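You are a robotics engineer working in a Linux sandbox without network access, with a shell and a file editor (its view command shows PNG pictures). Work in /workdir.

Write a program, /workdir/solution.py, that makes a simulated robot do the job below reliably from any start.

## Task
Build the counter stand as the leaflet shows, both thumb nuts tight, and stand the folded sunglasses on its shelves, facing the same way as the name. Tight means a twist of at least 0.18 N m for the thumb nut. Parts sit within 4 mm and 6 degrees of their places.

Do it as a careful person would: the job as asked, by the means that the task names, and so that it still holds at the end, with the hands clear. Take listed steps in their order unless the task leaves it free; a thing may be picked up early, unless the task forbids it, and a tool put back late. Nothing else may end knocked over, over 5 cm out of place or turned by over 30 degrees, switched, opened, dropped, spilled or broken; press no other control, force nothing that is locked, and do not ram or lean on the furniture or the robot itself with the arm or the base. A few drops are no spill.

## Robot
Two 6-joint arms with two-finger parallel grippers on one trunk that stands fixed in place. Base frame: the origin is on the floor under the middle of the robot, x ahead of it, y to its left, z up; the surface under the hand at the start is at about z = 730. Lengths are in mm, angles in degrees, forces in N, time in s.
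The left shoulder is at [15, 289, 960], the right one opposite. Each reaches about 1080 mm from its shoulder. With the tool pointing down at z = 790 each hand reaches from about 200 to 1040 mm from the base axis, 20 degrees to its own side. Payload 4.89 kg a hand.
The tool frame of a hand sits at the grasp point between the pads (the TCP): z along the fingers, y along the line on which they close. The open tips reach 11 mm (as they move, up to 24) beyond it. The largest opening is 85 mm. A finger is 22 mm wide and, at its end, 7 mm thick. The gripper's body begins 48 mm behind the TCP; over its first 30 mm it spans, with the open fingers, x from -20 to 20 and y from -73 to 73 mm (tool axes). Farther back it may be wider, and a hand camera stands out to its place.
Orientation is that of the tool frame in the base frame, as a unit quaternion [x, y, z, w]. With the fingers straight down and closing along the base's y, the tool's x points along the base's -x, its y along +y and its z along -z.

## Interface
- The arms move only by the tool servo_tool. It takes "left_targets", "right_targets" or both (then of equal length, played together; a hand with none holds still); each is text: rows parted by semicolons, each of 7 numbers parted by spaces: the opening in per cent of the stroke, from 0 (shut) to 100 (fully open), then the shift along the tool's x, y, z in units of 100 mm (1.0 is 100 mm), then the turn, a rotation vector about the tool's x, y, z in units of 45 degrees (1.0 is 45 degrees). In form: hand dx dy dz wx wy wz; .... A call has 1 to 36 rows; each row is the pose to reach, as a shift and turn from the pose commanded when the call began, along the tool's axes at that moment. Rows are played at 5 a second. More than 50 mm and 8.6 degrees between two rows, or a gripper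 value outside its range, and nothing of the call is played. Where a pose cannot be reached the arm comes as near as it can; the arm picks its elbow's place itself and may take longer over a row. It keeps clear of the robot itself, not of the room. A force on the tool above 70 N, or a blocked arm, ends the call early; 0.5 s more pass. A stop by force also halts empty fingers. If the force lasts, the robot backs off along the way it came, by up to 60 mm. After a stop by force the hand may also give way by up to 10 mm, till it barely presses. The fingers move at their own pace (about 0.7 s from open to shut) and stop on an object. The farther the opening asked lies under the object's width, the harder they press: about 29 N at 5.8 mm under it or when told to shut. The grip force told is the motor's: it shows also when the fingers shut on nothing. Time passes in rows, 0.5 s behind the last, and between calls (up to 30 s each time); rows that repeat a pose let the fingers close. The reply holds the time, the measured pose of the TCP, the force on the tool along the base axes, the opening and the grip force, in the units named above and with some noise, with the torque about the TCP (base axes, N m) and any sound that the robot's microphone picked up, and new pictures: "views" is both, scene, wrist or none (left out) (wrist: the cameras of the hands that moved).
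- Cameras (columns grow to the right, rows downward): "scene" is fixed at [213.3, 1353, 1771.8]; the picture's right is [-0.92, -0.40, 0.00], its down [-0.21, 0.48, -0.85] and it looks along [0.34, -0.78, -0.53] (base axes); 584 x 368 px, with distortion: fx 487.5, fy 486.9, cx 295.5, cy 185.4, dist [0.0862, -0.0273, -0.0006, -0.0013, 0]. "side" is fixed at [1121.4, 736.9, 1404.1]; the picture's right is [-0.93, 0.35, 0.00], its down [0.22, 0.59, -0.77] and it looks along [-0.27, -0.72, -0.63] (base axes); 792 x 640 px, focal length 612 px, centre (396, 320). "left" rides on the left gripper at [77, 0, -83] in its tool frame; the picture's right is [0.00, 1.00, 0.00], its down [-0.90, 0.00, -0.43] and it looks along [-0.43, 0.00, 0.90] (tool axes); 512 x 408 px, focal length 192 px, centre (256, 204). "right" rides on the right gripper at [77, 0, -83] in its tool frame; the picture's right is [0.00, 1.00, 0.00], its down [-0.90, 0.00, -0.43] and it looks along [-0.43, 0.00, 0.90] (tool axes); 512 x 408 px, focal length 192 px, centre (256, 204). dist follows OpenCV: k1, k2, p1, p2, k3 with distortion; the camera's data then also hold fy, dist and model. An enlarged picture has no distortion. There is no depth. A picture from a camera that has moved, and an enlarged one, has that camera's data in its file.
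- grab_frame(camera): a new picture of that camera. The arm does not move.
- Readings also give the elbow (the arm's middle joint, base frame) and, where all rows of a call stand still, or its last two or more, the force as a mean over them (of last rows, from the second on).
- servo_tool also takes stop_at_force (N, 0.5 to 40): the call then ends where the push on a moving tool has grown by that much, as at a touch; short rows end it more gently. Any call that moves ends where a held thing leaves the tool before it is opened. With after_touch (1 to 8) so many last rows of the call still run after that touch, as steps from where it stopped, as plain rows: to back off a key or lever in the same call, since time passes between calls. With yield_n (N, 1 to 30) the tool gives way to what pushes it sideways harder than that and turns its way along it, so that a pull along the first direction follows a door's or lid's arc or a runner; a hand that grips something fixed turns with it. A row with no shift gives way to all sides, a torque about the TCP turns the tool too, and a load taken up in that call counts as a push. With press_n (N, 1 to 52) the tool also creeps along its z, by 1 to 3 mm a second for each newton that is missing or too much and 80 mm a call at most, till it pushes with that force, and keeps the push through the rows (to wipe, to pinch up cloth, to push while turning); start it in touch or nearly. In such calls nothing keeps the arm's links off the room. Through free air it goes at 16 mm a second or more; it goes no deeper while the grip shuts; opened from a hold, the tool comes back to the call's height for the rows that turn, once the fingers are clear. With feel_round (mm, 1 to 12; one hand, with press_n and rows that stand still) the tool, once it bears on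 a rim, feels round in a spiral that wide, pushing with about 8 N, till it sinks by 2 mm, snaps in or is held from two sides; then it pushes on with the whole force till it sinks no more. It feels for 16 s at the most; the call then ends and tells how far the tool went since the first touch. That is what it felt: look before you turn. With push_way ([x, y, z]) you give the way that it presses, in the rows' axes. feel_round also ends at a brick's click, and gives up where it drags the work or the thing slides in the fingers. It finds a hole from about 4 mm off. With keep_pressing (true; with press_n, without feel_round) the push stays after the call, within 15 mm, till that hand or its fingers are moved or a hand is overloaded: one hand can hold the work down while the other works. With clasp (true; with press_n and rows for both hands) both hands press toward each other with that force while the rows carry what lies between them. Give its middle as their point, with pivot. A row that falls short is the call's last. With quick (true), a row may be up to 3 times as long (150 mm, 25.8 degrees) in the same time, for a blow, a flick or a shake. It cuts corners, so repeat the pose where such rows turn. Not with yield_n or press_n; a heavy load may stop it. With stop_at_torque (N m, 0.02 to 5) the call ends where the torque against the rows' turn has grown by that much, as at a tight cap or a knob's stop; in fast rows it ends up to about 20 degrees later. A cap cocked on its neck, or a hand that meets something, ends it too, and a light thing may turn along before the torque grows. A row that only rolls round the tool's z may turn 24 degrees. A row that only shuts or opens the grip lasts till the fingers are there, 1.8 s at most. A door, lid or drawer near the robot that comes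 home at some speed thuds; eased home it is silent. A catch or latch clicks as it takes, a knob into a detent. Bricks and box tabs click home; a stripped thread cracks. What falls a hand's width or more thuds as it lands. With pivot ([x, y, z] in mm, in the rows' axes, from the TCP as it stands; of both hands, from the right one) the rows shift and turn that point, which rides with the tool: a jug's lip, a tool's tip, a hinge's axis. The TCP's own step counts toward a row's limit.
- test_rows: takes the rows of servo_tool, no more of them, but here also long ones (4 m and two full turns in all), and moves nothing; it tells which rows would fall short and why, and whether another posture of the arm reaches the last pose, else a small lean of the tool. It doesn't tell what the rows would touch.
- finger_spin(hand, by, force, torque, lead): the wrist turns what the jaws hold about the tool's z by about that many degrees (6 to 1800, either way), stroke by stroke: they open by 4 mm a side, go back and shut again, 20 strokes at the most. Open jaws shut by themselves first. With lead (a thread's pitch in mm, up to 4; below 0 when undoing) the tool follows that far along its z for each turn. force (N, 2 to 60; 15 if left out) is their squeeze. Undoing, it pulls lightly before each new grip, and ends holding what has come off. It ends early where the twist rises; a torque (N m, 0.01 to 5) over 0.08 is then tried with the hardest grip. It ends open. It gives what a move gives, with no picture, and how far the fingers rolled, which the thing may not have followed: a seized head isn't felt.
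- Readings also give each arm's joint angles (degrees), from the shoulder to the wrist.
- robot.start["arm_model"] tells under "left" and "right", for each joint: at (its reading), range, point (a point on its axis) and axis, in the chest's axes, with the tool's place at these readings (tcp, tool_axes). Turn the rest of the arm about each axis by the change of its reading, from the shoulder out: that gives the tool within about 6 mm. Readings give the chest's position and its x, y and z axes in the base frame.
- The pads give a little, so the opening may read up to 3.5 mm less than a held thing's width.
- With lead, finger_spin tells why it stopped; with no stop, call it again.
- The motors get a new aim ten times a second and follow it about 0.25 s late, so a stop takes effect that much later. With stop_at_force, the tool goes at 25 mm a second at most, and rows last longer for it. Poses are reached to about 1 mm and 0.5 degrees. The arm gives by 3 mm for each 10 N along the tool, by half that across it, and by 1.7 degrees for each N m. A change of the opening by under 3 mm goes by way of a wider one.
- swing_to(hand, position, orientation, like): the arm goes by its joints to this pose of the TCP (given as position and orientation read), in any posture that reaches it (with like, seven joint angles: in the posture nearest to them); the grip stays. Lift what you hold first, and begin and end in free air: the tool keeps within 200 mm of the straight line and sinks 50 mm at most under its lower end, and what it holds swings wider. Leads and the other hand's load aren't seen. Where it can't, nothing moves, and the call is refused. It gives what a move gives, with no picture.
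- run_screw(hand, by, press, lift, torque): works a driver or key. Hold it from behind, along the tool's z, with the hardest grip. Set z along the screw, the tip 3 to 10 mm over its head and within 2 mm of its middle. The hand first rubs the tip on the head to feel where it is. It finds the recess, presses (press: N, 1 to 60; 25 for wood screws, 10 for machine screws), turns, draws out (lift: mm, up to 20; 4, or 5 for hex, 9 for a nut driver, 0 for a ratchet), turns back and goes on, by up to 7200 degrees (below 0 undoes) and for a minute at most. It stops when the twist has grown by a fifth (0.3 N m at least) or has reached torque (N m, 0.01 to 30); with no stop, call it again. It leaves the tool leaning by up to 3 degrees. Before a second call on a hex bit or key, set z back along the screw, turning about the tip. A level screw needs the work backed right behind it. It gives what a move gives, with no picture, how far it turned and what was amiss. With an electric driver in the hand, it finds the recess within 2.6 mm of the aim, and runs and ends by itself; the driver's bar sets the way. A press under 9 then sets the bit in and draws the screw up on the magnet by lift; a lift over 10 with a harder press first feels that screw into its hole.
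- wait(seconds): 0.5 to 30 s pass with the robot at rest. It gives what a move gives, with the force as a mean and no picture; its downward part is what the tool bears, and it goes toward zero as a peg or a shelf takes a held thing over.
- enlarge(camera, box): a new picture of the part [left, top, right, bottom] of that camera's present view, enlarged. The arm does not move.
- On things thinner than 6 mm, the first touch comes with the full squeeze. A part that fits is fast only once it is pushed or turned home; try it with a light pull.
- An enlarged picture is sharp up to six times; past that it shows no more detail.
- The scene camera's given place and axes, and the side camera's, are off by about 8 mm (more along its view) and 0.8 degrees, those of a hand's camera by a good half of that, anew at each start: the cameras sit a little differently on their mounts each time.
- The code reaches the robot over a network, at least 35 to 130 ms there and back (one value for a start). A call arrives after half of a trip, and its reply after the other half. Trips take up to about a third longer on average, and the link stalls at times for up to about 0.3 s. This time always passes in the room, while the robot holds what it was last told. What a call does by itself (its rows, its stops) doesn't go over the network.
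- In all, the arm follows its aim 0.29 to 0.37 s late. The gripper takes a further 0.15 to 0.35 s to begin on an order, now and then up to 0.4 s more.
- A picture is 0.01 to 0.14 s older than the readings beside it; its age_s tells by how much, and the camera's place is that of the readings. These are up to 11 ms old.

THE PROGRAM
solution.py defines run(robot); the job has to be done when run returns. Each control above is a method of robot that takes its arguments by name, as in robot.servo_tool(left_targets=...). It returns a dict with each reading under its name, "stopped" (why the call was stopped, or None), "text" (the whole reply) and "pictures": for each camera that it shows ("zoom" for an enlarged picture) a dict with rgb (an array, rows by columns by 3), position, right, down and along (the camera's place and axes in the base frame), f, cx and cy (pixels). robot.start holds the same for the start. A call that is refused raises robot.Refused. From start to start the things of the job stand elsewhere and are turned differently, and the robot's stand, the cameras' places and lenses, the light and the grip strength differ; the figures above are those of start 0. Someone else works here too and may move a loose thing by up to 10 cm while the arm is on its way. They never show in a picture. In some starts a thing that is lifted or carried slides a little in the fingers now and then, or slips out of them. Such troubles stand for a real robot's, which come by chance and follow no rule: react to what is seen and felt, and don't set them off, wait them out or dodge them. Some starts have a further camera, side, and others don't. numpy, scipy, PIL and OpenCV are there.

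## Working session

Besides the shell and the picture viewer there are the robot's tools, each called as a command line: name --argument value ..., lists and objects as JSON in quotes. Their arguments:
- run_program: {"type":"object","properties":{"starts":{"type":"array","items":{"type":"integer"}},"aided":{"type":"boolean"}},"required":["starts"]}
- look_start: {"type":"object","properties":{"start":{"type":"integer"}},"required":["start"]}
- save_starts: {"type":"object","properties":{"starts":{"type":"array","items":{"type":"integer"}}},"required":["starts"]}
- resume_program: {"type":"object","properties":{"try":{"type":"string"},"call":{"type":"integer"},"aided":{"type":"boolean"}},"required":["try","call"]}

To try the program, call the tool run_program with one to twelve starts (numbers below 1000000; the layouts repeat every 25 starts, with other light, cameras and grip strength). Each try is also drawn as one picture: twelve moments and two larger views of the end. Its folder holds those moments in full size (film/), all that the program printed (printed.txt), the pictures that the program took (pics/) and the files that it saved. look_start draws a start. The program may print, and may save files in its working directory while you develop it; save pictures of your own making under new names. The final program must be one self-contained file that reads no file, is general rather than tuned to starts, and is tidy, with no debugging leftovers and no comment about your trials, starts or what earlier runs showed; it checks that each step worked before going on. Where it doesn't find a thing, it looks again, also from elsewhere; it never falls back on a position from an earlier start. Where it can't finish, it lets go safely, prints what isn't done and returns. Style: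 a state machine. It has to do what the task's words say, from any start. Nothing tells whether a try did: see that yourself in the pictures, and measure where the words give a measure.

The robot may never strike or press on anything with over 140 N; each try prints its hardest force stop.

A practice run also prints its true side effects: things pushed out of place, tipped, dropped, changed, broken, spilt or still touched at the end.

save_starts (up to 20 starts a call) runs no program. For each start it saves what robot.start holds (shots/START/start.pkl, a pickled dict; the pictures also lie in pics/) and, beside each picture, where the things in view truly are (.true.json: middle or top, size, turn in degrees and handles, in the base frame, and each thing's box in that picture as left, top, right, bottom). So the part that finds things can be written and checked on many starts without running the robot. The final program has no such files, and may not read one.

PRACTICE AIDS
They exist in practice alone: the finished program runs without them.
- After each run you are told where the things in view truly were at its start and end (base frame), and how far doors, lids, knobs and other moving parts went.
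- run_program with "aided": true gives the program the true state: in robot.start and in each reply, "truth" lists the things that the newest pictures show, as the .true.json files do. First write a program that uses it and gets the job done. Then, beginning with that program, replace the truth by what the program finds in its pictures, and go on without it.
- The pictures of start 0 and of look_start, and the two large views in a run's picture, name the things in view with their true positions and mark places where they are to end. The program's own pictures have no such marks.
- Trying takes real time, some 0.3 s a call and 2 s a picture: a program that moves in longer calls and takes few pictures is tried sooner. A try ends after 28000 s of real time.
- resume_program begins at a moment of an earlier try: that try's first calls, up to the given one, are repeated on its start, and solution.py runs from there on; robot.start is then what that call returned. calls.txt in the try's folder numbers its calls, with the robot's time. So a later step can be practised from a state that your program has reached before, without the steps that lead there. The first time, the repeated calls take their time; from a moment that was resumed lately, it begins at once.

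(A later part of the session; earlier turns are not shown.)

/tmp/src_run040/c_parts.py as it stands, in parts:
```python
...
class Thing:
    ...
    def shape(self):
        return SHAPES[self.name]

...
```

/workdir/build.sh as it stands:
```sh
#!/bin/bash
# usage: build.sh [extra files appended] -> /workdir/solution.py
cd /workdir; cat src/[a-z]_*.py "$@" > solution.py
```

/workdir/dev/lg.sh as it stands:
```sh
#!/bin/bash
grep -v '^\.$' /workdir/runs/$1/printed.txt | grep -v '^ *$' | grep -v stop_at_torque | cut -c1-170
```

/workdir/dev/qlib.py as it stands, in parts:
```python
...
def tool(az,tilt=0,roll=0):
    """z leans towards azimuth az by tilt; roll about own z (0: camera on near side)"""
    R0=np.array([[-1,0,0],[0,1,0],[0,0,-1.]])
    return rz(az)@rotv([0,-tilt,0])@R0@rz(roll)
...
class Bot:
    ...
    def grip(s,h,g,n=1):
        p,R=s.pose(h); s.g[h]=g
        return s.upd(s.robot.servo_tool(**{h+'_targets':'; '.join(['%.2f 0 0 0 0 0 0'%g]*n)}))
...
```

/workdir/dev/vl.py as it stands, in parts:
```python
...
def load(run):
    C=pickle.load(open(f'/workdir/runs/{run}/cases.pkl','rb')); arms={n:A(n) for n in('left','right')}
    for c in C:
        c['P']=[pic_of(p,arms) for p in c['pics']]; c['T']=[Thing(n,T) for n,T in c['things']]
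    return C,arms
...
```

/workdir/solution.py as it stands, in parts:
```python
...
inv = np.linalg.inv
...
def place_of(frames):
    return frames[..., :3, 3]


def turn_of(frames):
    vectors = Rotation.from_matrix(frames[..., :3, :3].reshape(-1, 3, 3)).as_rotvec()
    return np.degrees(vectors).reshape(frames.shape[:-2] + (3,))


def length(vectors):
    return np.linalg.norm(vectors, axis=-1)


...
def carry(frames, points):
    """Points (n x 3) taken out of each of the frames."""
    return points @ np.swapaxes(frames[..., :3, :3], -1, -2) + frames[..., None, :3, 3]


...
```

View /tmp/m.png

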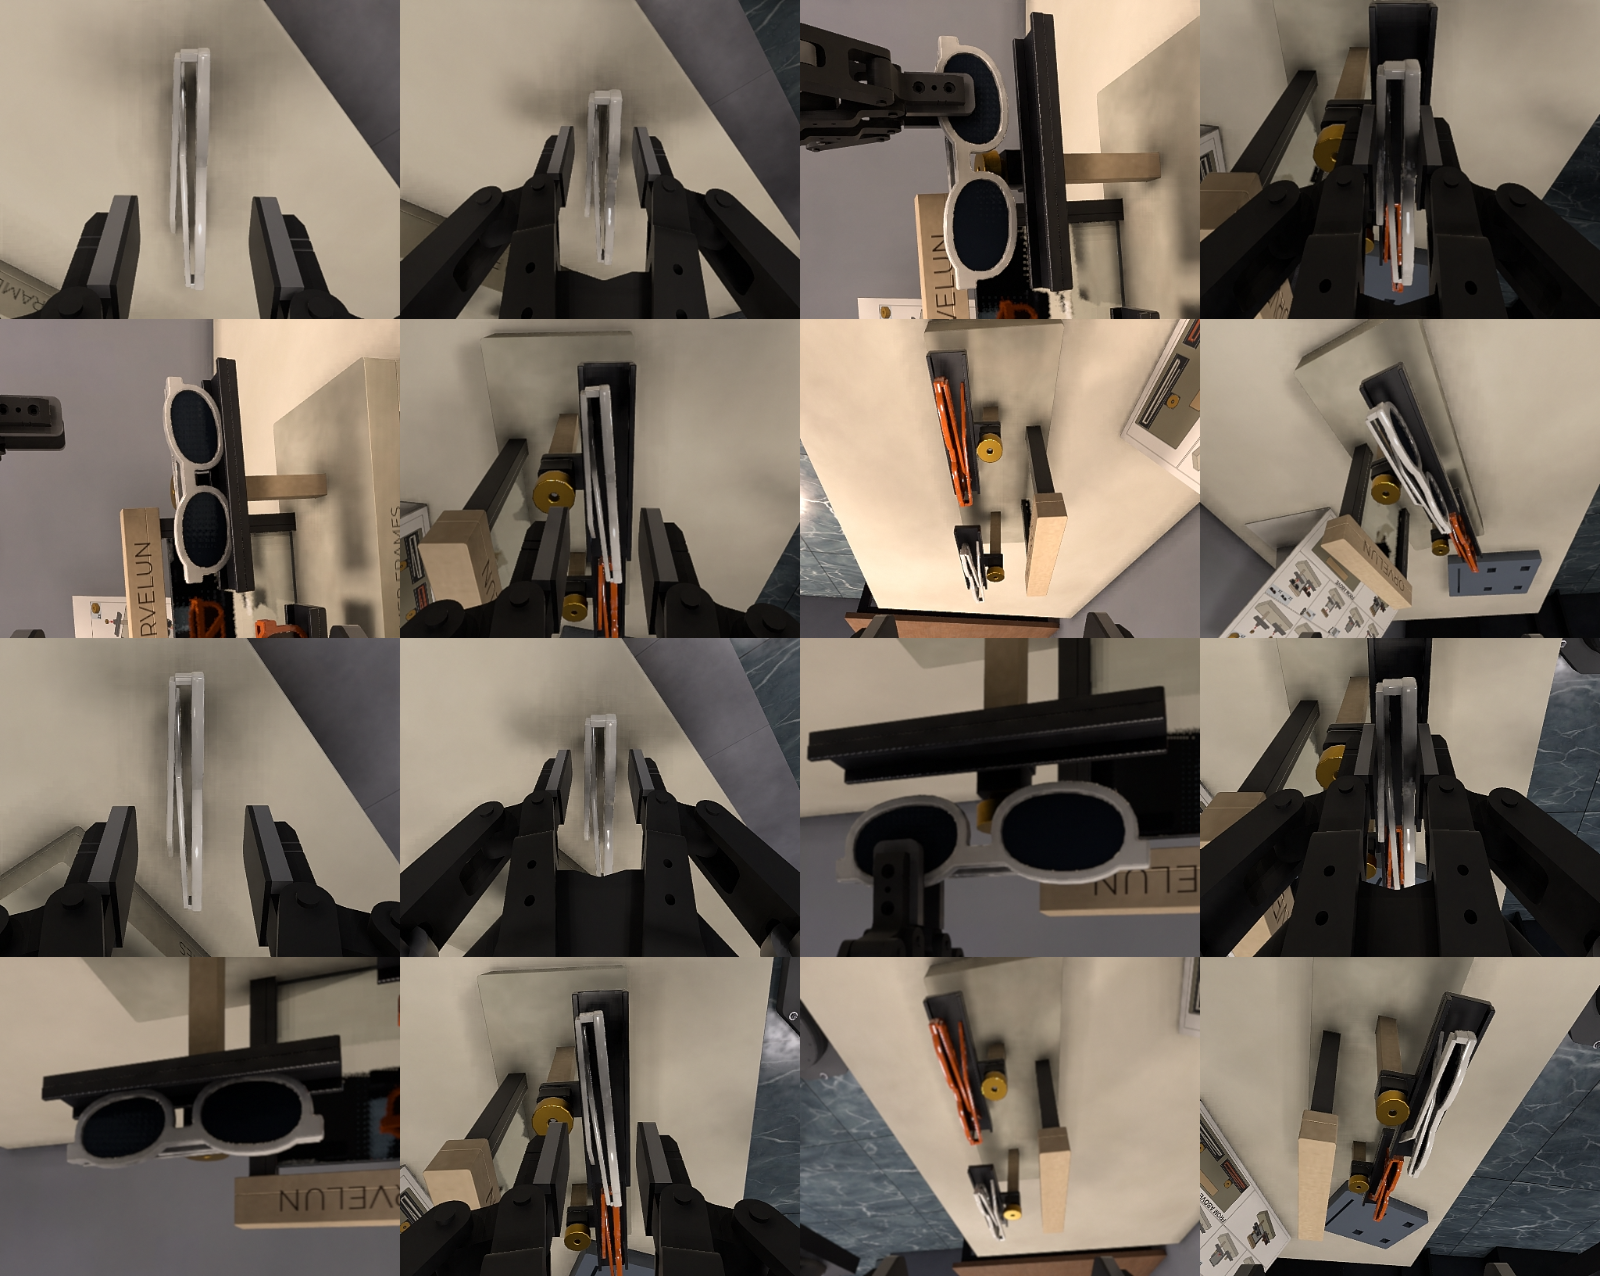

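```bash
cd /workdir; python3 - <<'E'
import cv2,glob,numpy as np
rows=[]
for s in (540,544,546):
    f=sorted(glob.glob(f'runs/040_start{s}/pics/*_zoom.png'))
    print(cv2.imread(f[-3]).shape)
    def crop(x):
        im=cv2.imread(x); h,w=im.shape[:2]; im=im[:,int(w*.3):int(w*.7)]
        im=(255*(im/255.)**.6).astype(np.uint8)
        return cv2.resize(im,(400,800),interpolation=cv2.INTER_CUBIC)
    rows+=[crop(f[-5]),crop(f[-3])] if s!=546 else [crop(f[-3])]
cv2.imwrite('/tmp/m.png',np.hstack(rows))
E
grep -n "def .*glasses" -A32 src/c_parts.py; python3 - <<'E'
import json,glob
f=sorted(glob.glob('/workdir/shots/15/pics/*.true.json')); print(f[:1]); 
d=json.load(open(f[0])); 
for t in (d if isinstance(d,list) else d.get('things',d)):
    if 'sungl' in str(t)[:80]: print(t)
E
```

```text
(408, 512, 3)
(408, 512, 3)
(408, 512, 3)
227:def sunglasses(colour, height, squareness):
228-    temple = np.array([bar((0, 32.5), (92, 32), 1.5, 3.5), bar((92, 32), (125, 3), 1.5, 3)])
229-    frame_parts = along(Z, height / 2 - 21.5) @ np.array([
230-        *frame((70, 11, 0), 87.7 * Z) @ temple, *frame((-70, 6, 0), -87.5 * Z) @ temple, box(7, 3, (24.5, 33.5)),
231-        box((65, 71.5), 3, (26.5, 37)), box((-71.5, -65), 3, (26.5, 37)), box((67, 70), (3, 9.5), (29, 36))])
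232-    rims = [rim_edges((x, y, height / 2), (30.5 - inset) * X, (height / 2 - inset) * Z, np.sign(y) * Y,
233-                      outer, 32, squareness)
234-            for x in (-36, 36) for y in (-2.5, 2.5) for inset, outer in ((0, 1), (5, -1))]
235-    edges = np.concatenate(rims + [box_edges(frame_parts, spacing=5)])
236-    faces = np.concatenate([np.stack([edges[:, 0] - 1.5 * edges[:, 3 - side], edges[:, side]], 1) for side in (1, 2)])
237-    lenses = [frame((x, 0, height / 2)) @ box(wide, 1, high) for x in (-36, 36) for wide, high in ((24, 7), (15, 14))]
238-    grips = []
239-    for x, depth in ((-54, 12), (-24, 19), (0, 18.3), (36, 17), (54, 16)):
240-        spots = [((x, depth / 2 - 3, 32), abs(x) / 100)]
241-        grips += grips_across(Y, depth, spots, [10]) + grips_across(Y, depth, spots, [-1, 3], 2.0, range(135, 226, 15))
242-    grips += [replace(grip, slack=8, cost=grip.cost + 0.8) for grip in grips]
243-    grips += grips_across(Z, height, [((x, 0, height / 2), 0) for x in (-36, 36)], [1.5, 8], 2.0)
244-    return Shape([*frame_parts, *lenses], colour, edges, faces, grips=grips,
245-                 hull=[box(71.5, (-3, 16), (27, 43)), box(66, (-3, 16), (0, 27))])
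246-
247-
248-def socket_block(size, places, colour):
249-    """A slab with square holes; the colour "pit" is that of the holes."""
250-    slab = [box(size[0] / 2, size[1] / 2, (0, size[2]))]
251-    holes = [frame((x, y, size[2])) @ box(9.2, 9.2, (-1, 0)) for x, y in places]
252-    mouths = box_edges(slab, holes, 1.6)[len(box_edges(slab, spacing=1.6)):]
253-    edges = np.concatenate([box_edges(slab, spacing=6), mouths])
254-    return Shape(slab, colour, edges, box_faces(holes, 5) if colour == "pit" else None)
255-
256-
257-def pads():
258-    """The light plates of the open fingers, in the tool frame, with the edges that face the camera."""
259-    tip = finger_reach(STROKE)
['/workdir/shots/15/pics/000_left.true.json']
{'name': 'sample sunglasses', 'centre': [733.0, 62.0, 752.0], 'size': [143.0, 6.0, 44.0], 'yaw': -77.0, 'tilt': 0, 'foot_top_z': [730.0, 774.0], 'box': [151, 193, 217, 217]}
{'name': 'sample sunglasses', 'centre': [678.0, -145.0, 751.0], 'size': [143.0, 6.0, 43.0], 'yaw': -130.0, 'tilt': 0, 'foot_top_z': [730.0, 773.0], 'box': [32, 156, 113, 204]}
{'name': 'white sample sunglasses right temple', 'centre': [687.0, -157.0, 756.0], 'handles': [[683.0, -161.0, 762.0]], 'moves': 'turns', 'axis': [0.0, 0.0, 1.0], 'pivot': [643.0, -205.0, 762.0], 'now': 87.6, 'shut_open': [88.0, 0.0], 'box': [32, 162, 87, 194]}
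{'name': 'white sample sunglasses left temple', 'centre': [687.0, -148.0, 756.0], 'handles': [[691.0, -144.0, 762.0]], 'moves': 'turns', 'axis': [0.0, 0.0, -1.0], 'pivot': [727.0, -96.0, 762.0], 'now': 88.0, 'shut_open': [88.0, 0.0], 'box': [61, 176, 107, 204]}
```

View /tmp/m.png

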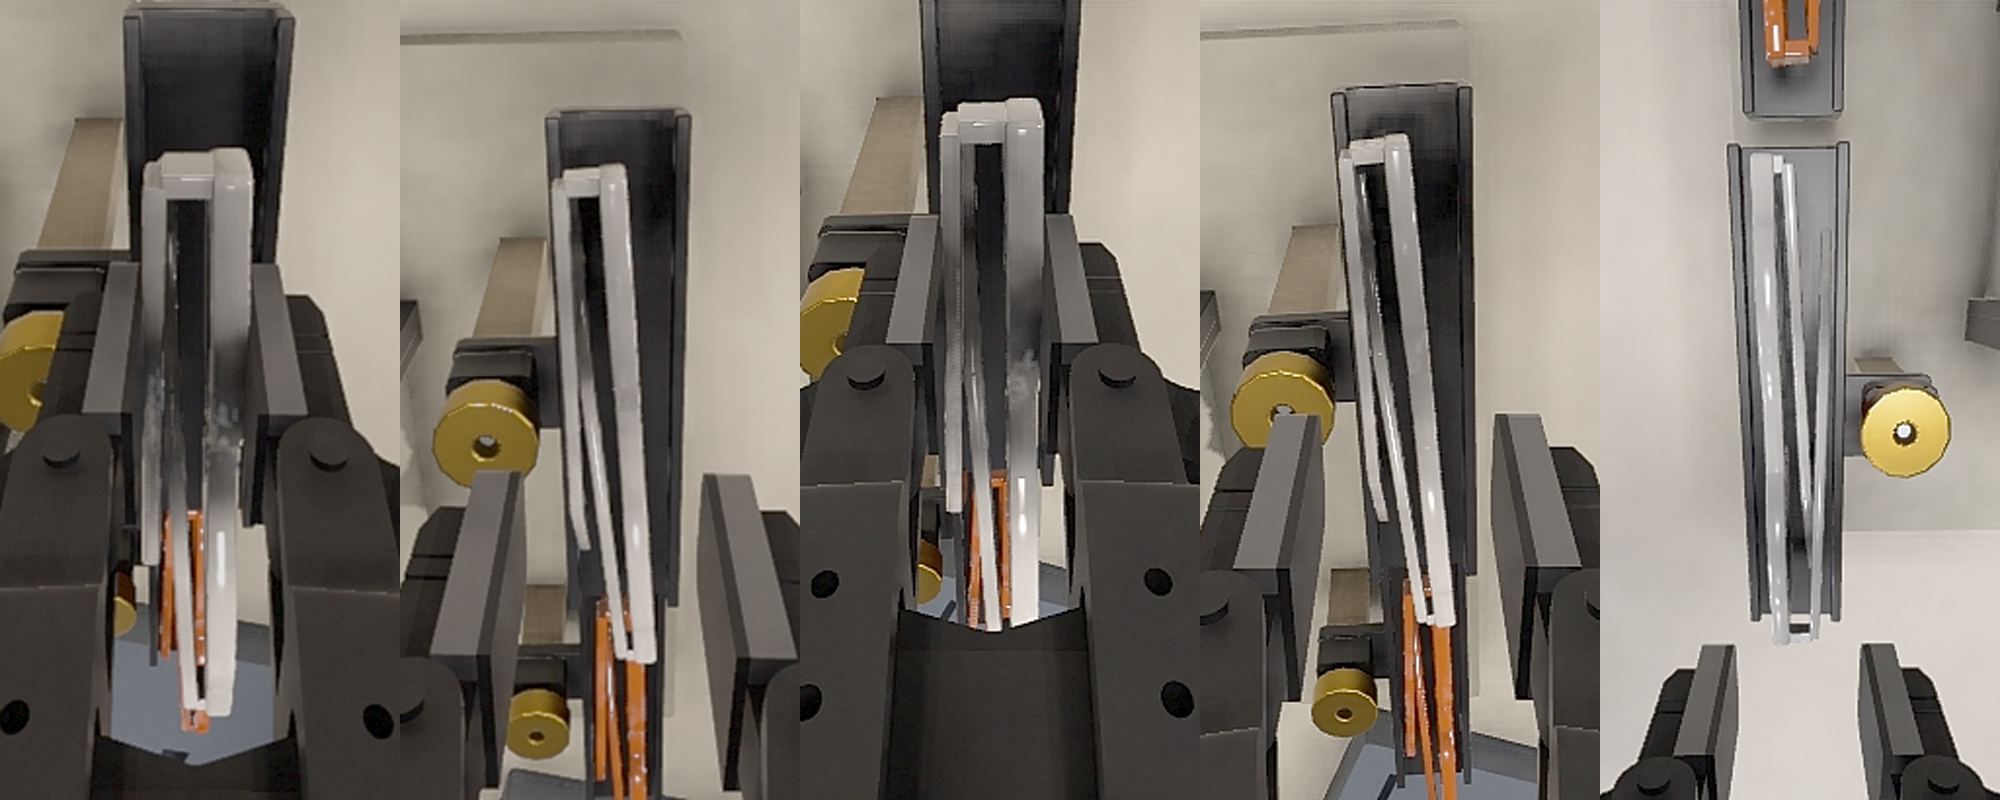

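```bash
cd /workdir; cat dev/log.py; grep -n "RELEASE_SLACK" -B1 -A3 src/c_parts.py; python3 - <<'E'
import json,glob,numpy as np
np.set_printoptions(precision=2,suppress=True)
for s in (540,544,546,545):
    f=sorted(glob.glob(f'/workdir/runs/040_start{s}/pics/*_zoom.json'))
    for k in (-7,-5,-3):
        d=json.load(open(f[k])); d=d.get('camera',d) if 'position' not in d else d
        R=np.array([d['right'],d['down'],d['along']]).T; M=np.array([[0,1,0],[-.9027,0,-.4303],[-.4303,0,.9027]]).T
        T=R@M.T; p=np.array(d['position'])-T@[77,0,-83]
        print(s,k,p,'x',T[:,0],'z',T[:,2],'yaw',round(np.degrees(np.arctan2(T[1,1],T[0,1])),1))
E
```

```text
import pickle,time,traceback,builtins,sys
np.set_printoptions(precision=1,suppress=True,linewidth=190)
NM={'concrete foot':'foot','drilled block':'block','grooved upright':'upright','long maple post':'long post','short maple post':'short post','mirror panel':'mirror','name board':'board','small shelf':'shelf','thumb nut':'nut','sample sunglasses':'glasses'}
NAME={id(v):k for k,v in SHAPES.items()}; NAME[id(STUD)]='stud'; NAME[id(PADS)]='pads'; NAME[id(HELD_MIRROR)]='mirror'
class Dev(Job):
    truth=[]; cases=[]; pics={}; t=0; state=''; notes=[]; quiet=False
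    def work(self):
        for n in 'survey align_cameras choose identify approach slide take carry_on put_down put_back hand_over mount tighten release inspect search recover give_up'.split():
            def wrap(f,n=n):
                def g():
                    self.state=n; c0=time.process_time()
                    if n not in('choose','carry_on'): print('%4.0f %s %s'%(self.t,n.upper(),self.step.name if self.step else ''))
                    if n in('put_back','slide','search','recover','give_up'): self.notes.append('%.0f %s %s'%(self.t,n,self.step.name if self.step else ''))
                    try: return f()
                    except (Trouble,self.robot.Refused) as e: self.notes.append('%.0f %s: %s'%(self.t,n,str(e)[:90])); raise
                    except Exception: self.notes.append('BUG '+traceback.format_exc()[-500:]); raise
                    finally:
                        p=self.plan
                        if n in('choose','carry_on') and p: print('     plan',self.step.name,p.arm.name,p.action,'%.1f'%p.cost,'spot',p.grip.spot,'w',p.grip.width,'skew %.0f'%length(turn_of(p.grip.skew)),'lean %.0f'%np.degrees(np.arccos(np.clip(-p.grip.tool[2,2],-1,1))),'cpu %.0f'%(time.process_time()-c0))
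                        if n in('survey','align_cameras'): print('     cam',[a.errors.round(2).tolist() for a in self.arms],'foot',[t.pose[:3,3] for t in self.named('foot')],len(self.things))
                g.__name__=n; return g
            setattr(self,n,wrap(getattr(self,n)))
        super().work()
    def call(self,control,**a):
        R=self.robot; me=self
        class P:
            Refused=R.Refused
            def __getattr__(s,k):
                def f(**a):
                    r=getattr(R,k)(**a); me.t=r.get('t',me.t)
                    if k=='servo_tool': me.last=r['text']
                    if r.get('pictures') and r.get('truth') is not None: me.truth=[t for t in r['truth'] if t['name'] in NM]
                    h='left' if 'left_targets' in a else 'right'
                    snd=[l for l in r['text'].split('\n') if 'heard' in l or 'leant' in l]
                    if snd: me.notes.append('%.0f %s %s'%(me.t,me.state,snd[0]))
                    if r.get('stopped') or snd or 'press_n' in a or (me.state=='tighten' and 'stop_at_torque' in a):
                        A=me.arms[h=='right']; z=''
                        if me.step and me.state in('mount','tighten') and A.hold is not None:
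                            T=frame(r[h+'_position'],np.degrees(Rotation.from_quat(r[h+'_orientation']).as_rotvec())); d=inv(me.seat(me.step))@T@inv(A.hold if A.load else A.grip.tool); z='at %s %.0f'%(place_of(d),turn_of(d)[2])
                        print('       >',(r.get('stopped') or '-').split('hand): ')[-1][:48],*snd,z,'F',np.array(r[h+'_force']),'tz',r[h+'_torque'][2],'w',r[h+'_gripper_width'],r[h+'_finger_force'],{k:v for k,v in a.items() if k.startswith(('stop','press'))})
                    return r
                return f
        self.robot=P()
        try: return super().call(control,**a)
        finally: self.robot=R
    def look(self,arm,points,margin=.12):
        p=super().look(arm,points,margin); p.n=len(self.pics); p.truth=self.truth
        self.pics[p.n]=dict(png=cv2.imencode('.png',p.rgb)[1],arm=arm.name,screens=p.screens,mount=p.tool@CAMERA_MOUNT,focal=p.focal,centre=p.centre,truth=self.truth,t=self.t,new=True)
        return p
    def travel(self,arm,tool,opening=None):
        try: super().travel(arm,tool,opening)
        except Trouble as e:
            if 'arrive' in str(e): print('     ARRIVE',apart(arm.tool,tool),arm.joints,arm.solve(tool)[0],[l for l in self.last.split('\n') if not l.startswith(('left_','right_','chest'))])
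            raise
    def clasp(self,arm,thing,grip):
        try: super().clasp(arm,thing,grip)
        finally: print('     clasp w',arm.width,arm.squeeze)
    def vs(self,shape,pose,pictures):
        n=NAME[id(shape)].replace('orange ','').replace('white ',''); c=[t for p in pictures for t in p.truth if NM[t['name']]==n]
        if not c: return ''
        mid=carry(pose,(shape.middle*(1,n!='glasses',1))[None])[0]; t=min(c[::-1],key=lambda t:round(length(t['centre']-mid),1))
        return '| true %s yaw %.0f tilt %d'%((t['centre']-mid),(t['yaw']-np.degrees(np.arctan2(pose[1,0],pose[0,0]))+180)%360-180,t['tilt'])
    def keep(self,kind,shape,pictures,without,fit,**kw):
        self.cases.append(dict(kind=kind,state=self.state,t=self.t,shape=NAME[id(shape)],pics=[p.n for p in pictures],things=[(t.name,t.pose.copy(),t in without) for t in self.things],
            cams={a.name:(a.errors.copy(),a.table_tone) for a in self.arms},outline=self.table_outline,fit=dict(fit.__dict__),**kw))
        return '     #%d %s %s q%.2f a%.2f s%.2f'%(len(self.cases)-1,kind,NAME[id(shape)],fit.quality,fit.agreement,fit.sight)
    def measure(self,guess,pictures,*without):
        f=super().measure(guess,pictures,*without); d=inv(guess.pivot)@f.pose@inv(guess.pose)@guess.pivot
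        s=self.keep('measure',guess.shape,pictures,without,f,guess=(guess.pose,guess.pivot,guess.doubt))
        if self.state not in('survey','align_cameras'): print(s,'shift',place_of(d),turn_of(d),self.vs(guess.shape,f.pose,pictures))
        return f
    def find(self,shape,pictures,*without,**kw):
        f=super().find(shape,pictures,*without,**kw); print(self.keep('find',shape,pictures,without,f,**kw),'at',place_of(f.pose),'up',f.pose[2,:3],self.vs(shape,f.pose,pictures)); return f
    def calibrate(self,pictures):
        ok=super().calibrate(pictures)
        if not self.named('foot'): print('     no foot'); return ok
        self.keep('calibrate',FOOT,pictures,[],Fit(self.foot.pose)); print('     calibrated',ok,self.vs(FOOT,self.foot.pose,pictures)); return ok
    def markings(self,*a):
        v=super().markings(*a); print('     markings %.2f'%v); return v
def run(robot):
    j=Dev(robot)
    try: j.work()
    except Exception: print(traceback.format_exc()[-1500:])
    pickle.dump((j.cases,j.pics),open('cases.pkl','wb'))
    import resource
    print(' '*2500+'\nt=%.0f done %d/12 rss %d cpu %.0f'%(j.t,len(j.done),resource.getrusage(0).ru_maxrss/1024,time.process_time()),*[n for n in j.notes if not re.search('recover |search |heard|slipped out',n)][:24],sep='\n')
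3-
4:PICK_SLACK, RELEASE_SLACK = 18.0, 10.0
5-LYING_LEANS = [side * lean for side in (-1, 1) for lean in range(45, 136, 15)]
6-
7-
--
22-    def opening(self, releasing=False):
23:        return min(self.width + (min(self.slack, RELEASE_SLACK) if releasing else self.slack), STROKE)
24-
25-    def leaned(self, angle):
26-        """The grip turned about the line on which it closes."""
540 -7 [ 659.79 -176.32  775.97] x [-0.64 -0.77  0.  ] z [-0.  0. -1.] yaw 140.5
540 -5 [ 878.62 -227.99  934.27] x [ 0.22 -0.98 -0.  ] z [-0.01 -0.   -1.  ] yaw -167.4
540 -3 [ 877.19 -230.36 1001.41] x [ 0.19 -0.98  0.01] z [ 0.01 -0.   -1.  ] yaw -169.2
544 -7 [ 650.09 -158.68  776.3 ] x [-0.6  -0.8   0.01] z [-0.   -0.01 -1.  ] yaw 142.8
544 -5 [776.91 -98.29 937.87] x [-0.03 -1.    0.  ] z [ 0. -0. -1.] yaw 178.3
544 -3 [775.17 -97.82 999.82] x [-0.08 -1.    0.02] z [-0.   -0.02 -1.  ] yaw 175.6
546 -7 [ 743.65 -350.46  776.23] x [0.09 1.   0.  ] z [ 0.  0. -1.] yaw -4.9
546 -5 [ 810.7  -200.61  937.37] x [0.04 1.   0.  ] z [ 0.  0. -1.] yaw -2.2
546 -3 [ 810.55 -201.66  999.38] x [0.05 1.   0.  ] z [-0.  0. -1.] yaw -2.7
545 -7 [685.9  -48.98 777.13] x [-0.1   0.99 -0.  ] z [-0. -0. -1.] yaw 5.8
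545 -5 [ 794.24 -149.09  937.17] x [0.04 1.   0.  ] z [-0.01  0.   -1.  ] yaw -2.1
545 -3 [ 792.29 -149.1   999.48] x [ 0.04  1.   -0.01] z [ 0.02 -0.01 -1.  ] yaw -2.2
```

```bash
cd /workdir; cat > dev/gl.py <<'E'

class Dev(Dev):
    def play(self,arm,tools,opening=None,**o):
        r=super().play(arm,tools,opening,**o)
        if self.step and 'glasses' in self.step.name and self.state in('mount','release') and arm is self.plan.arm:
            seat=self.seat(self.step); d=inv(seat)@arm.tool@inv(arm.grip.tool); c=inv(seat)@arm.command@inv(arm.grip.tool); t=''
            if d[2,3]<12 and self.state=='release' or d[2,3]<2:
                rr=self.robot.grab_frame(camera=arm.name)
                t=[(carry(inv(seat),np.array([q['centre']]))[0],q['yaw'],q['tilt']) for q in rr['truth'] if q['name']=='sample sunglasses' and length(q['centre']-place_of(seat))<50]
            print('      tool',place_of(d),turn_of(d),'cmd',place_of(c),turn_of(c),'w',arm.width,arm.squeeze,t)
        return r
E
./build.sh dev/log.py dev/drop.py dev/gl.py; echo >> solution.py; echo 'KEEP=[1,3,11]; DROPS=[]' >> solution.py
```

```text
(no output)
```

run_program --starts '[540,544]' --aided true

```text
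start 540: the program ran to its end; ended at 262 s after 155 calls; force stops 0; side effects: none; picture: runs/041_start540/film.png
truly, at the start (base frame, mm): concrete foot middle [893.0, -100.0, 748.0], turned -78.0 degrees; short maple post middle [697.0, 288.0, 787.0], turned -93.0 degrees; small shelf middle [765.0, -440.0, 740.0], turned -58.0 degrees; sample sunglasses middle [733.0, 62.0, 752.0], turned -77.0 degrees; long maple post middle [692.0, 199.0, 814.0], turned -93.0 degrees; small shelf middle [951.0, -414.0, 740.0], turned -105.0 degrees; sample sunglasses middle [678.0, -145.0, 751.0], turned -130.0 degrees; grooved upright middle [772.0, 284.0, 825.0], turned -93.0 degrees; grooved upright middle [767.0, 195.0, 825.0], turned 87.0 degrees; mirror panel middle [848.0, 235.0, 801.0], turned -93.0 degrees; name board middle [1099.0, -220.0, 746.0], turned -156.0 degrees; thumb nut middle [725.0, -268.0, 738.0], turned -16.0 degrees; thumb nut middle [673.0, -311.0, 738.0], turned 138.0 degrees; drilled block middle [766.0, 240.0, 743.0], turned -93.0 degrees; white sample sunglasses right temple middle [687.0, -157.0, 756.0], turned to 87.6 degrees (shut 88.0, open 0.0); white sample sunglasses left temple middle [687.0, -148.0, 756.0], turned to 88.0 degrees (shut 88.0, open 0.0)
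truly, at the end (base frame, mm): concrete foot middle [893.0, -100.0, 748.0], turned -78.0 degrees; short maple post middle [697.0, 288.0, 787.0], turned -93.0 degrees; small shelf middle [882.0, -192.0, 872.0], turned -78.0 degrees; sample sunglasses middle [733.0, 62.0, 752.0], turned -77.0 degrees; long maple post middle [904.0, -187.0, 816.0], turned -78.0 degrees; small shelf middle [951.0, -414.0, 740.0], turned -105.0 degrees; sample sunglasses middle [862.0, -196.0, 888.0], turned -77.0 degrees; grooved upright middle [772.0, 284.0, 825.0], turned -93.0 degrees; grooved upright middle [767.0, 195.0, 825.0], turned 87.0 degrees; mirror panel middle [848.0, 235.0, 801.0], turned -93.0 degrees; name board middle [1099.0, -220.0, 746.0], turned -156.0 degrees; thumb nut middle [725.0, -268.0, 738.0], turned -16.0 degrees; thumb nut middle [673.0, -311.0, 738.0], turned 138.0 degrees
truly, parts that move: white sample sunglasses right temple turns from 88 (shut) to 0 (open) degrees: 87.6 at the start, 87.6 to 88 on the way, 87.6 at the end; white sample sunglasses left temple turns from 88 (shut) to 0 (open) degrees: 88 at the start, 88 to 88 on the way, 88 at the end; orange sample sunglasses right temple turns from 88 (shut) to 0 (open) degrees: 87.6 at the start, 87.6 to 87.6 on the way, 87.6 at the end; orange sample sunglasses left temple turns from 88 (shut) to 0 (open) degrees: 88 at the start, 88 to 88 on the way, 88 at the end
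                                                                                                                                                                                                                                                                                                                                                                                                                                                                                                                                                                                                                                                                                                                                                                                                                                                                                                                                                                                                                                                                                                                                                                                                                                                                                                                                                                                                                                                                                                                                                                                                                                                                                                                                                                                                                                                                                                                                                                                                                                                                                                                                                                                                                                                                                                                                                                                                                                                                                                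                                                                    
t=262 done 3/12 rss 212 cpu 23

start 544: the program ran to its end; ended at 307 s after 180 calls; force stops 0; side effects: none; picture: runs/041_start544/film.png
truly, at the start (base frame, mm): concrete foot middle [825.0, 22.0, 748.0], turned -92.0 degrees; short maple post middle [719.0, 422.0, 787.0], turned -114.0 degrees; small shelf middle [1002.0, -97.0, 740.0], turned 12.0 degrees; sample sunglasses middle [699.0, 84.0, 752.0], turned -97.0 degrees; long maple post middle [682.0, 340.0, 814.0], turned -114.0 degrees; small shelf middle [1047.0, -292.0, 740.0], turned 90.0 degrees; sample sunglasses middle [669.0, -126.0, 751.0], turned -127.0 degrees; grooved upright middle [787.0, 391.0, 825.0], turned -114.0 degrees; grooved upright middle [750.0, 309.0, 825.0], turned 66.0 degrees; mirror panel middle [840.0, 318.0, 801.0], turned -114.0 degrees; name board middle [921.0, -334.0, 746.0], turned 127.0 degrees; thumb nut middle [640.0, 147.0, 738.0], turned -128.0 degrees; thumb nut middle [788.0, -266.0, 738.0], turned -108.0 degrees; drilled block middle [766.0, 352.0, 743.0], turned -114.0 degrees; orange sample sunglasses left temple middle [709.0, 86.0, 757.0], turned to 88.0 degrees (shut 88.0, open 0.0); orange sample sunglasses right temple middle [713.0, 78.0, 757.0], turned to 87.6 degrees (shut 88.0, open 0.0)
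truly, at the end (base frame, mm): concrete foot middle [825.0, 22.0, 748.0], turned -92.0 degrees; short maple post middle [719.0, 422.0, 787.0], turned -114.0 degrees; small shelf middle [1002.0, -97.0, 740.0], turned 12.0 degrees; sample sunglasses middle [699.0, 84.0, 752.0], turned -97.0 degrees; long maple post middle [814.0, -65.0, 816.0], turned 178.0 degrees; small shelf middle [792.0, -64.0, 872.0], turned -92.0 degrees; sample sunglasses middle [771.0, -64.0, 888.0], turned -91.0 degrees; grooved upright middle [787.0, 391.0, 825.0], turned -114.0 degrees; grooved upright middle [750.0, 309.0, 825.0], turned 66.0 degrees; mirror panel middle [840.0, 318.0, 801.0], turned -114.0 degrees; name board middle [921.0, -334.0, 746.0], turned 127.0 degrees; thumb nut middle [640.0, 147.0, 738.0], turned -128.0 degrees; thumb nut middle [788.0, -266.0, 738.0], turned -108.0 degrees
truly, parts that move: orange sample sunglasses left temple turns from 88 (shut) to 0 (open) degrees: 88 at the start, 88 to 88 on the way, 88 at the end; orange sample sunglasses right temple turns from 88 (shut) to 0 (open) degrees: 87.6 at the start, 87.6 to 87.6 on the way, 87.6 at the end; white sample sunglasses right temple turns from 88 (shut) to 0 (open) degrees: 87.6 at the start, 87.6 to 88 on the way, 87.6 at the end; white sample sunglasses left temple turns from 88 (shut) to 0 (open) degrees: 88 at the start, 88 to 88 on the way, 88 at the end
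                                                                                                                                                                                                                                                                                                                                                                                                                                                                                                                                                                                                                                                                                                                                                                                                                                                                                                                                                                                                                                                                                                                                                                                                                                                                                                                                                                                                                                                                                                                                                                                                                                                                                                                                                                                                                                                                                                                                                                                                                                                                                                                                                                                                                                                                                                                                                                                                                                                                                                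                                                                    
t=307 done 3/12 rss 213 cpu 26
```

```bash
cd /workdir; cp dev/solution_run040.py solution.py; for s in 540 544; do bash dev/lg.sh 041_start$s | sed -n '/plan white/,$p' | head -40; done
```

```text
     plan white glasses right seat 0.0 spot (0, 6.15, 32) w 18.3 skew 0 lean 0 cpu 0
 197 APPROACH white glasses
     #51 measure white glasses q0.72 a0.72 s0.82 shift [1.6 0.5 0. ] [ 0.   0.  -0.3] | true [ 0.2  0.3 -0.5] yaw 0 tilt 0
 200 TAKE white glasses
     #52 measure white glasses q0.72 a0.66 s0.78 shift [ 0.  -0.3  0. ] [ 0.  0. -0.] | true [ 0.1  0.6 -0.5] yaw 0 tilt 0
     clasp w 18.5 13.3
     plan white glasses right seat 0.0 spot (0, 6.15, 32) w 18.3 skew 0 lean 0 cpu 0
 214 MOUNT white glasses
      tool [-0.4  0.7 23.4] [-0.  -0.2  0.1] cmd [-0.5  0.  22.5] [-0. -0. -0.] w 18.5 13.3 
     #53 measure white glasses q0.76 a0.33 s1.44 shift [-0.9 -0.2 -0.8] [-1.3  0.1 -0.8] | true [ 0.2 -0.2 -1. ] yaw -0 tilt 0
     #54 measure white glasses q0.78 a0.33 s1.44 shift [-1.  -0.1 -0.8] [-1.2  0.1 -0.8] | true [ 0.2 -0.2 -1. ] yaw -0 tilt 0
     #55 measure shelf q0.86 a0.80 s1.53 shift [ 0.2 -2.6 -0.1] [ 1.2 -0.3 -0.2] | true [-0.   0.3 -0.4] yaw -0 tilt 3
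      tool [-0.5 -1.2  8.8] [ 1.2  0.2 -1. ] cmd [ 0.3 -0.6  9.1] [ 1.3  0.  -1. ] w 18.5 13.4 
      tool [-0.1 -0.3  8.8] [ 1.2  0.2 -1. ] cmd [ 0.3 -0.6  9.1] [ 1.3  0.  -1. ] w 18.5 12.6 
      tool [ 1.4 -0.5  9.5] [ 1.4 -0.4 -1. ] cmd [ 0.3 -0.6  9.1] [ 1.3  0.  -1. ] w 18.5 13.2 
      tool [ 0.1 -0.2  9.2] [ 1.3 -0.3 -1. ] cmd [ 0.3 -0.6  9.1] [ 1.3  0.  -1. ] w 18.5 12.9 
       > the force on the tool changed by as much as was  at [-0.3 -1.7 -0.5] -0 F [-0.5  0.1  1.3] tz 0.03 w 18.5 13.0 {'stop_at_force': 2.5}
      tool [ 0.1 -1.  -0.9] [ 1.3 -0.3 -1. ] cmd [ 0.1 -1.  -0.9] [ 1.3 -0.3 -1. ] w 18.5 13.0 [(array([-0.5, -1.3, 20.1]), -78.0, 2)]
 231 RELEASE white glasses
      tool [ 0.1 -1.  -0.9] [ 1.3 -0.3 -1. ] cmd [ 0.1 -1.  -0.9] [ 1.3 -0.3 -1. ] w 28.0 0.0 [(array([-0.7, -2.3, 19.1]), -77.0, 3)]
      tool [-0.8 -1.6 84.2] [ 1.2 -0.1 -1. ] cmd [-0.4 -3.  84. ] [ 1.3 -0.3 -1. ] w 28.0 0.0 
     #56 measure white glasses q0.71 a0.50 s1.74 shift [-0.6 -2.9  0. ] [-0.4 -0.2  0.2] | true [ 0.5  0.2 -2.5] yaw 0 tilt 3
     plan white glasses right seat 0.0 spot (0, 6.15, 32) w 18.3 skew 0 lean 0 cpu 0
 240 INSPECT white glasses
     #57 measure long post q0.97 a0.90 s0.54 shift [-0.7  0.3  0. ] [ 1.4  0.1 -0.2] | true [-0.7 -0.3 -0. ] yaw 1 tilt 1
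     #58 measure shelf q0.89 a0.72 s1.40 shift [ 0.1 -0.   1.1] [ 0.9  0.2 -0.3] | true [-0.8  0.2 -0.6] yaw -0 tilt 3
     #59 measure white glasses q0.73 a0.53 s1.63 shift [ 0.1  0.9 -1. ] [ 1.7 -0.  -0. ] | true [-0.1  0.2 -1.5] yaw 0 tilt 3
The stand is built and the sunglasses stand on it.
t=262 done 3/12 rss 212 cpu 23
     plan white glasses right seat 0.0 spot (0, 6.15, 32) w 18.3 skew 0 lean 0 cpu 0
 246 APPROACH white glasses
     #52 measure white glasses q0.80 a0.76 s0.80 shift [ 1.4 -0.2  0. ] [0. 0. 0.] | true [ 0.2  1.  -0.5] yaw 0 tilt 0
 250 TAKE white glasses
     #53 measure white glasses q0.80 a0.59 s0.78 shift [0.  0.5 0. ] [0.  0.  0.1] | true [ 0.2  0.5 -0.5] yaw 0 tilt 0
     clasp w 18.8 7.4
     plan white glasses right seat 0.0 spot (0, 6.15, 32) w 18.3 skew 0 lean 0 cpu 0
 260 MOUNT white glasses
      tool [ 0.5 -0.1 20.9] [ 0.2 -0.1 -0.2] cmd [ 0.1  0.  21.3] [ 0.  0. -0.] w 18.8 7.7 
     #54 measure white glasses q0.71 a0.03 s1.50 shift [-0.2 -0.   0.3] [ 0.  -0.6 -0.4] | true [-0.4 -0.2  0.3] yaw 1 tilt 1
     #55 measure white glasses q0.71 a0.03 s1.50 shift [-0.1 -0.   0.4] [ 0.1 -0.6 -0.4] | true [-0.4 -0.2  0.3] yaw 1 tilt 1
     #56 measure white glasses q0.71 a0.03 s1.50 shift [-0.1 -0.1  0.4] [-0.2 -0.6 -0.4] | true [-0.4 -0.2  0.3] yaw 1 tilt 1
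     #57 measure shelf q0.85 a0.83 s1.50 shift [ 0.  -2.7  0.3] [ 2.7 -0.1 -0.1] | true [-0.2  0.5 -0.1] yaw -0 tilt 3
      tool [-0.1 -0.8  8.4] [ 0.2 -0.1 -0.2] cmd [ 0.1 -1.3  8.4] [-0.  -0.  -0.1] w 18.8 7.0 
      tool [-0.2 -1.2  8.3] [-0.3 -0.   0.3] cmd [ 0.1 -1.3  8.4] [-0.  -0.  -0.1] w 18.8 7.2 
      tool [ 1.1 -1.1  8.4] [ 0.1 -0.1 -0.1] cmd [ 0.1 -1.3  8.4] [-0.  -0.  -0.1] w 18.8 6.6 
      tool [-0.7 -1.7  8.8] [ 0.1 -0.2 -0.2] cmd [ 0.1 -1.3  8.4] [-0.  -0.  -0.1] w 18.8 6.9 
       > the force on the tool changed by as much as was  at [ 0.4 -1.6 -1.3] -0 F [ 0.3 -0.3  0.2] tz -0.02 w 18.8 7.0 {'stop_at_force': 2.5}
      tool [ 0.5 -1.6 -1.9] [ 0.1 -0.1 -0.2] cmd [ 0.5 -1.6 -1.9] [ 0.1 -0.1 -0.2] w 18.8 7.0 [(array([ 0.1, -1.2, 20.2]), -91.0, 2)]
 277 RELEASE white glasses
      tool [ 0.6 -1.6 -1.9] [ 0.1 -0.1 -0.2] cmd [ 0.5 -1.6 -1.9] [ 0.1 -0.1 -0.2] w 28.0 0.1 [(array([ 0.2, -2.2, 19.2]), -91.0, 3)]
      tool [ 0.  -1.9 83.8] [-0.1  0.1 -0.2] cmd [ 0.3 -1.7 83.1] [ 0.1 -0.1 -0.2] w 28.0 0.1 
     #58 measure white glasses q0.66 a0.37 s1.73 shift [ 0.3 -3.2  0. ] [-0.6 -0.3  0.6] | true [ 0.9  0.1 -2.3] yaw 0 tilt 3
     plan white glasses right seat 0.0 spot (0, 6.15, 32) w 18.3 skew 0 lean 0 cpu 0
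 285 INSPECT white glasses
     #59 measure long post q0.92 a0.86 s0.81 shift [-0.2  0.1  0. ] [ 1.5 -0.1 -0.2] | true [-0.5 -0.1  0.8] yaw -89 tilt 1
     #60 measure shelf q0.85 a0.70 s1.35 shift [ 0.4 -0.   0.3] [ 0.6 -0.  -0.1] | true [ 0.4  0.9 -0.1] yaw -0 tilt 3
     #61 measure white glasses q0.70 a0.42 s1.61 shift [ 0.5  0.7 -0.8] [ 1.2  0.1 -0. ] | true [ 0.4  0.6 -1.5] yaw 0 tilt 3
The stand is built and the sunglasses stand on it.
t=307 done 3/12 rss 213 cpu 26
```

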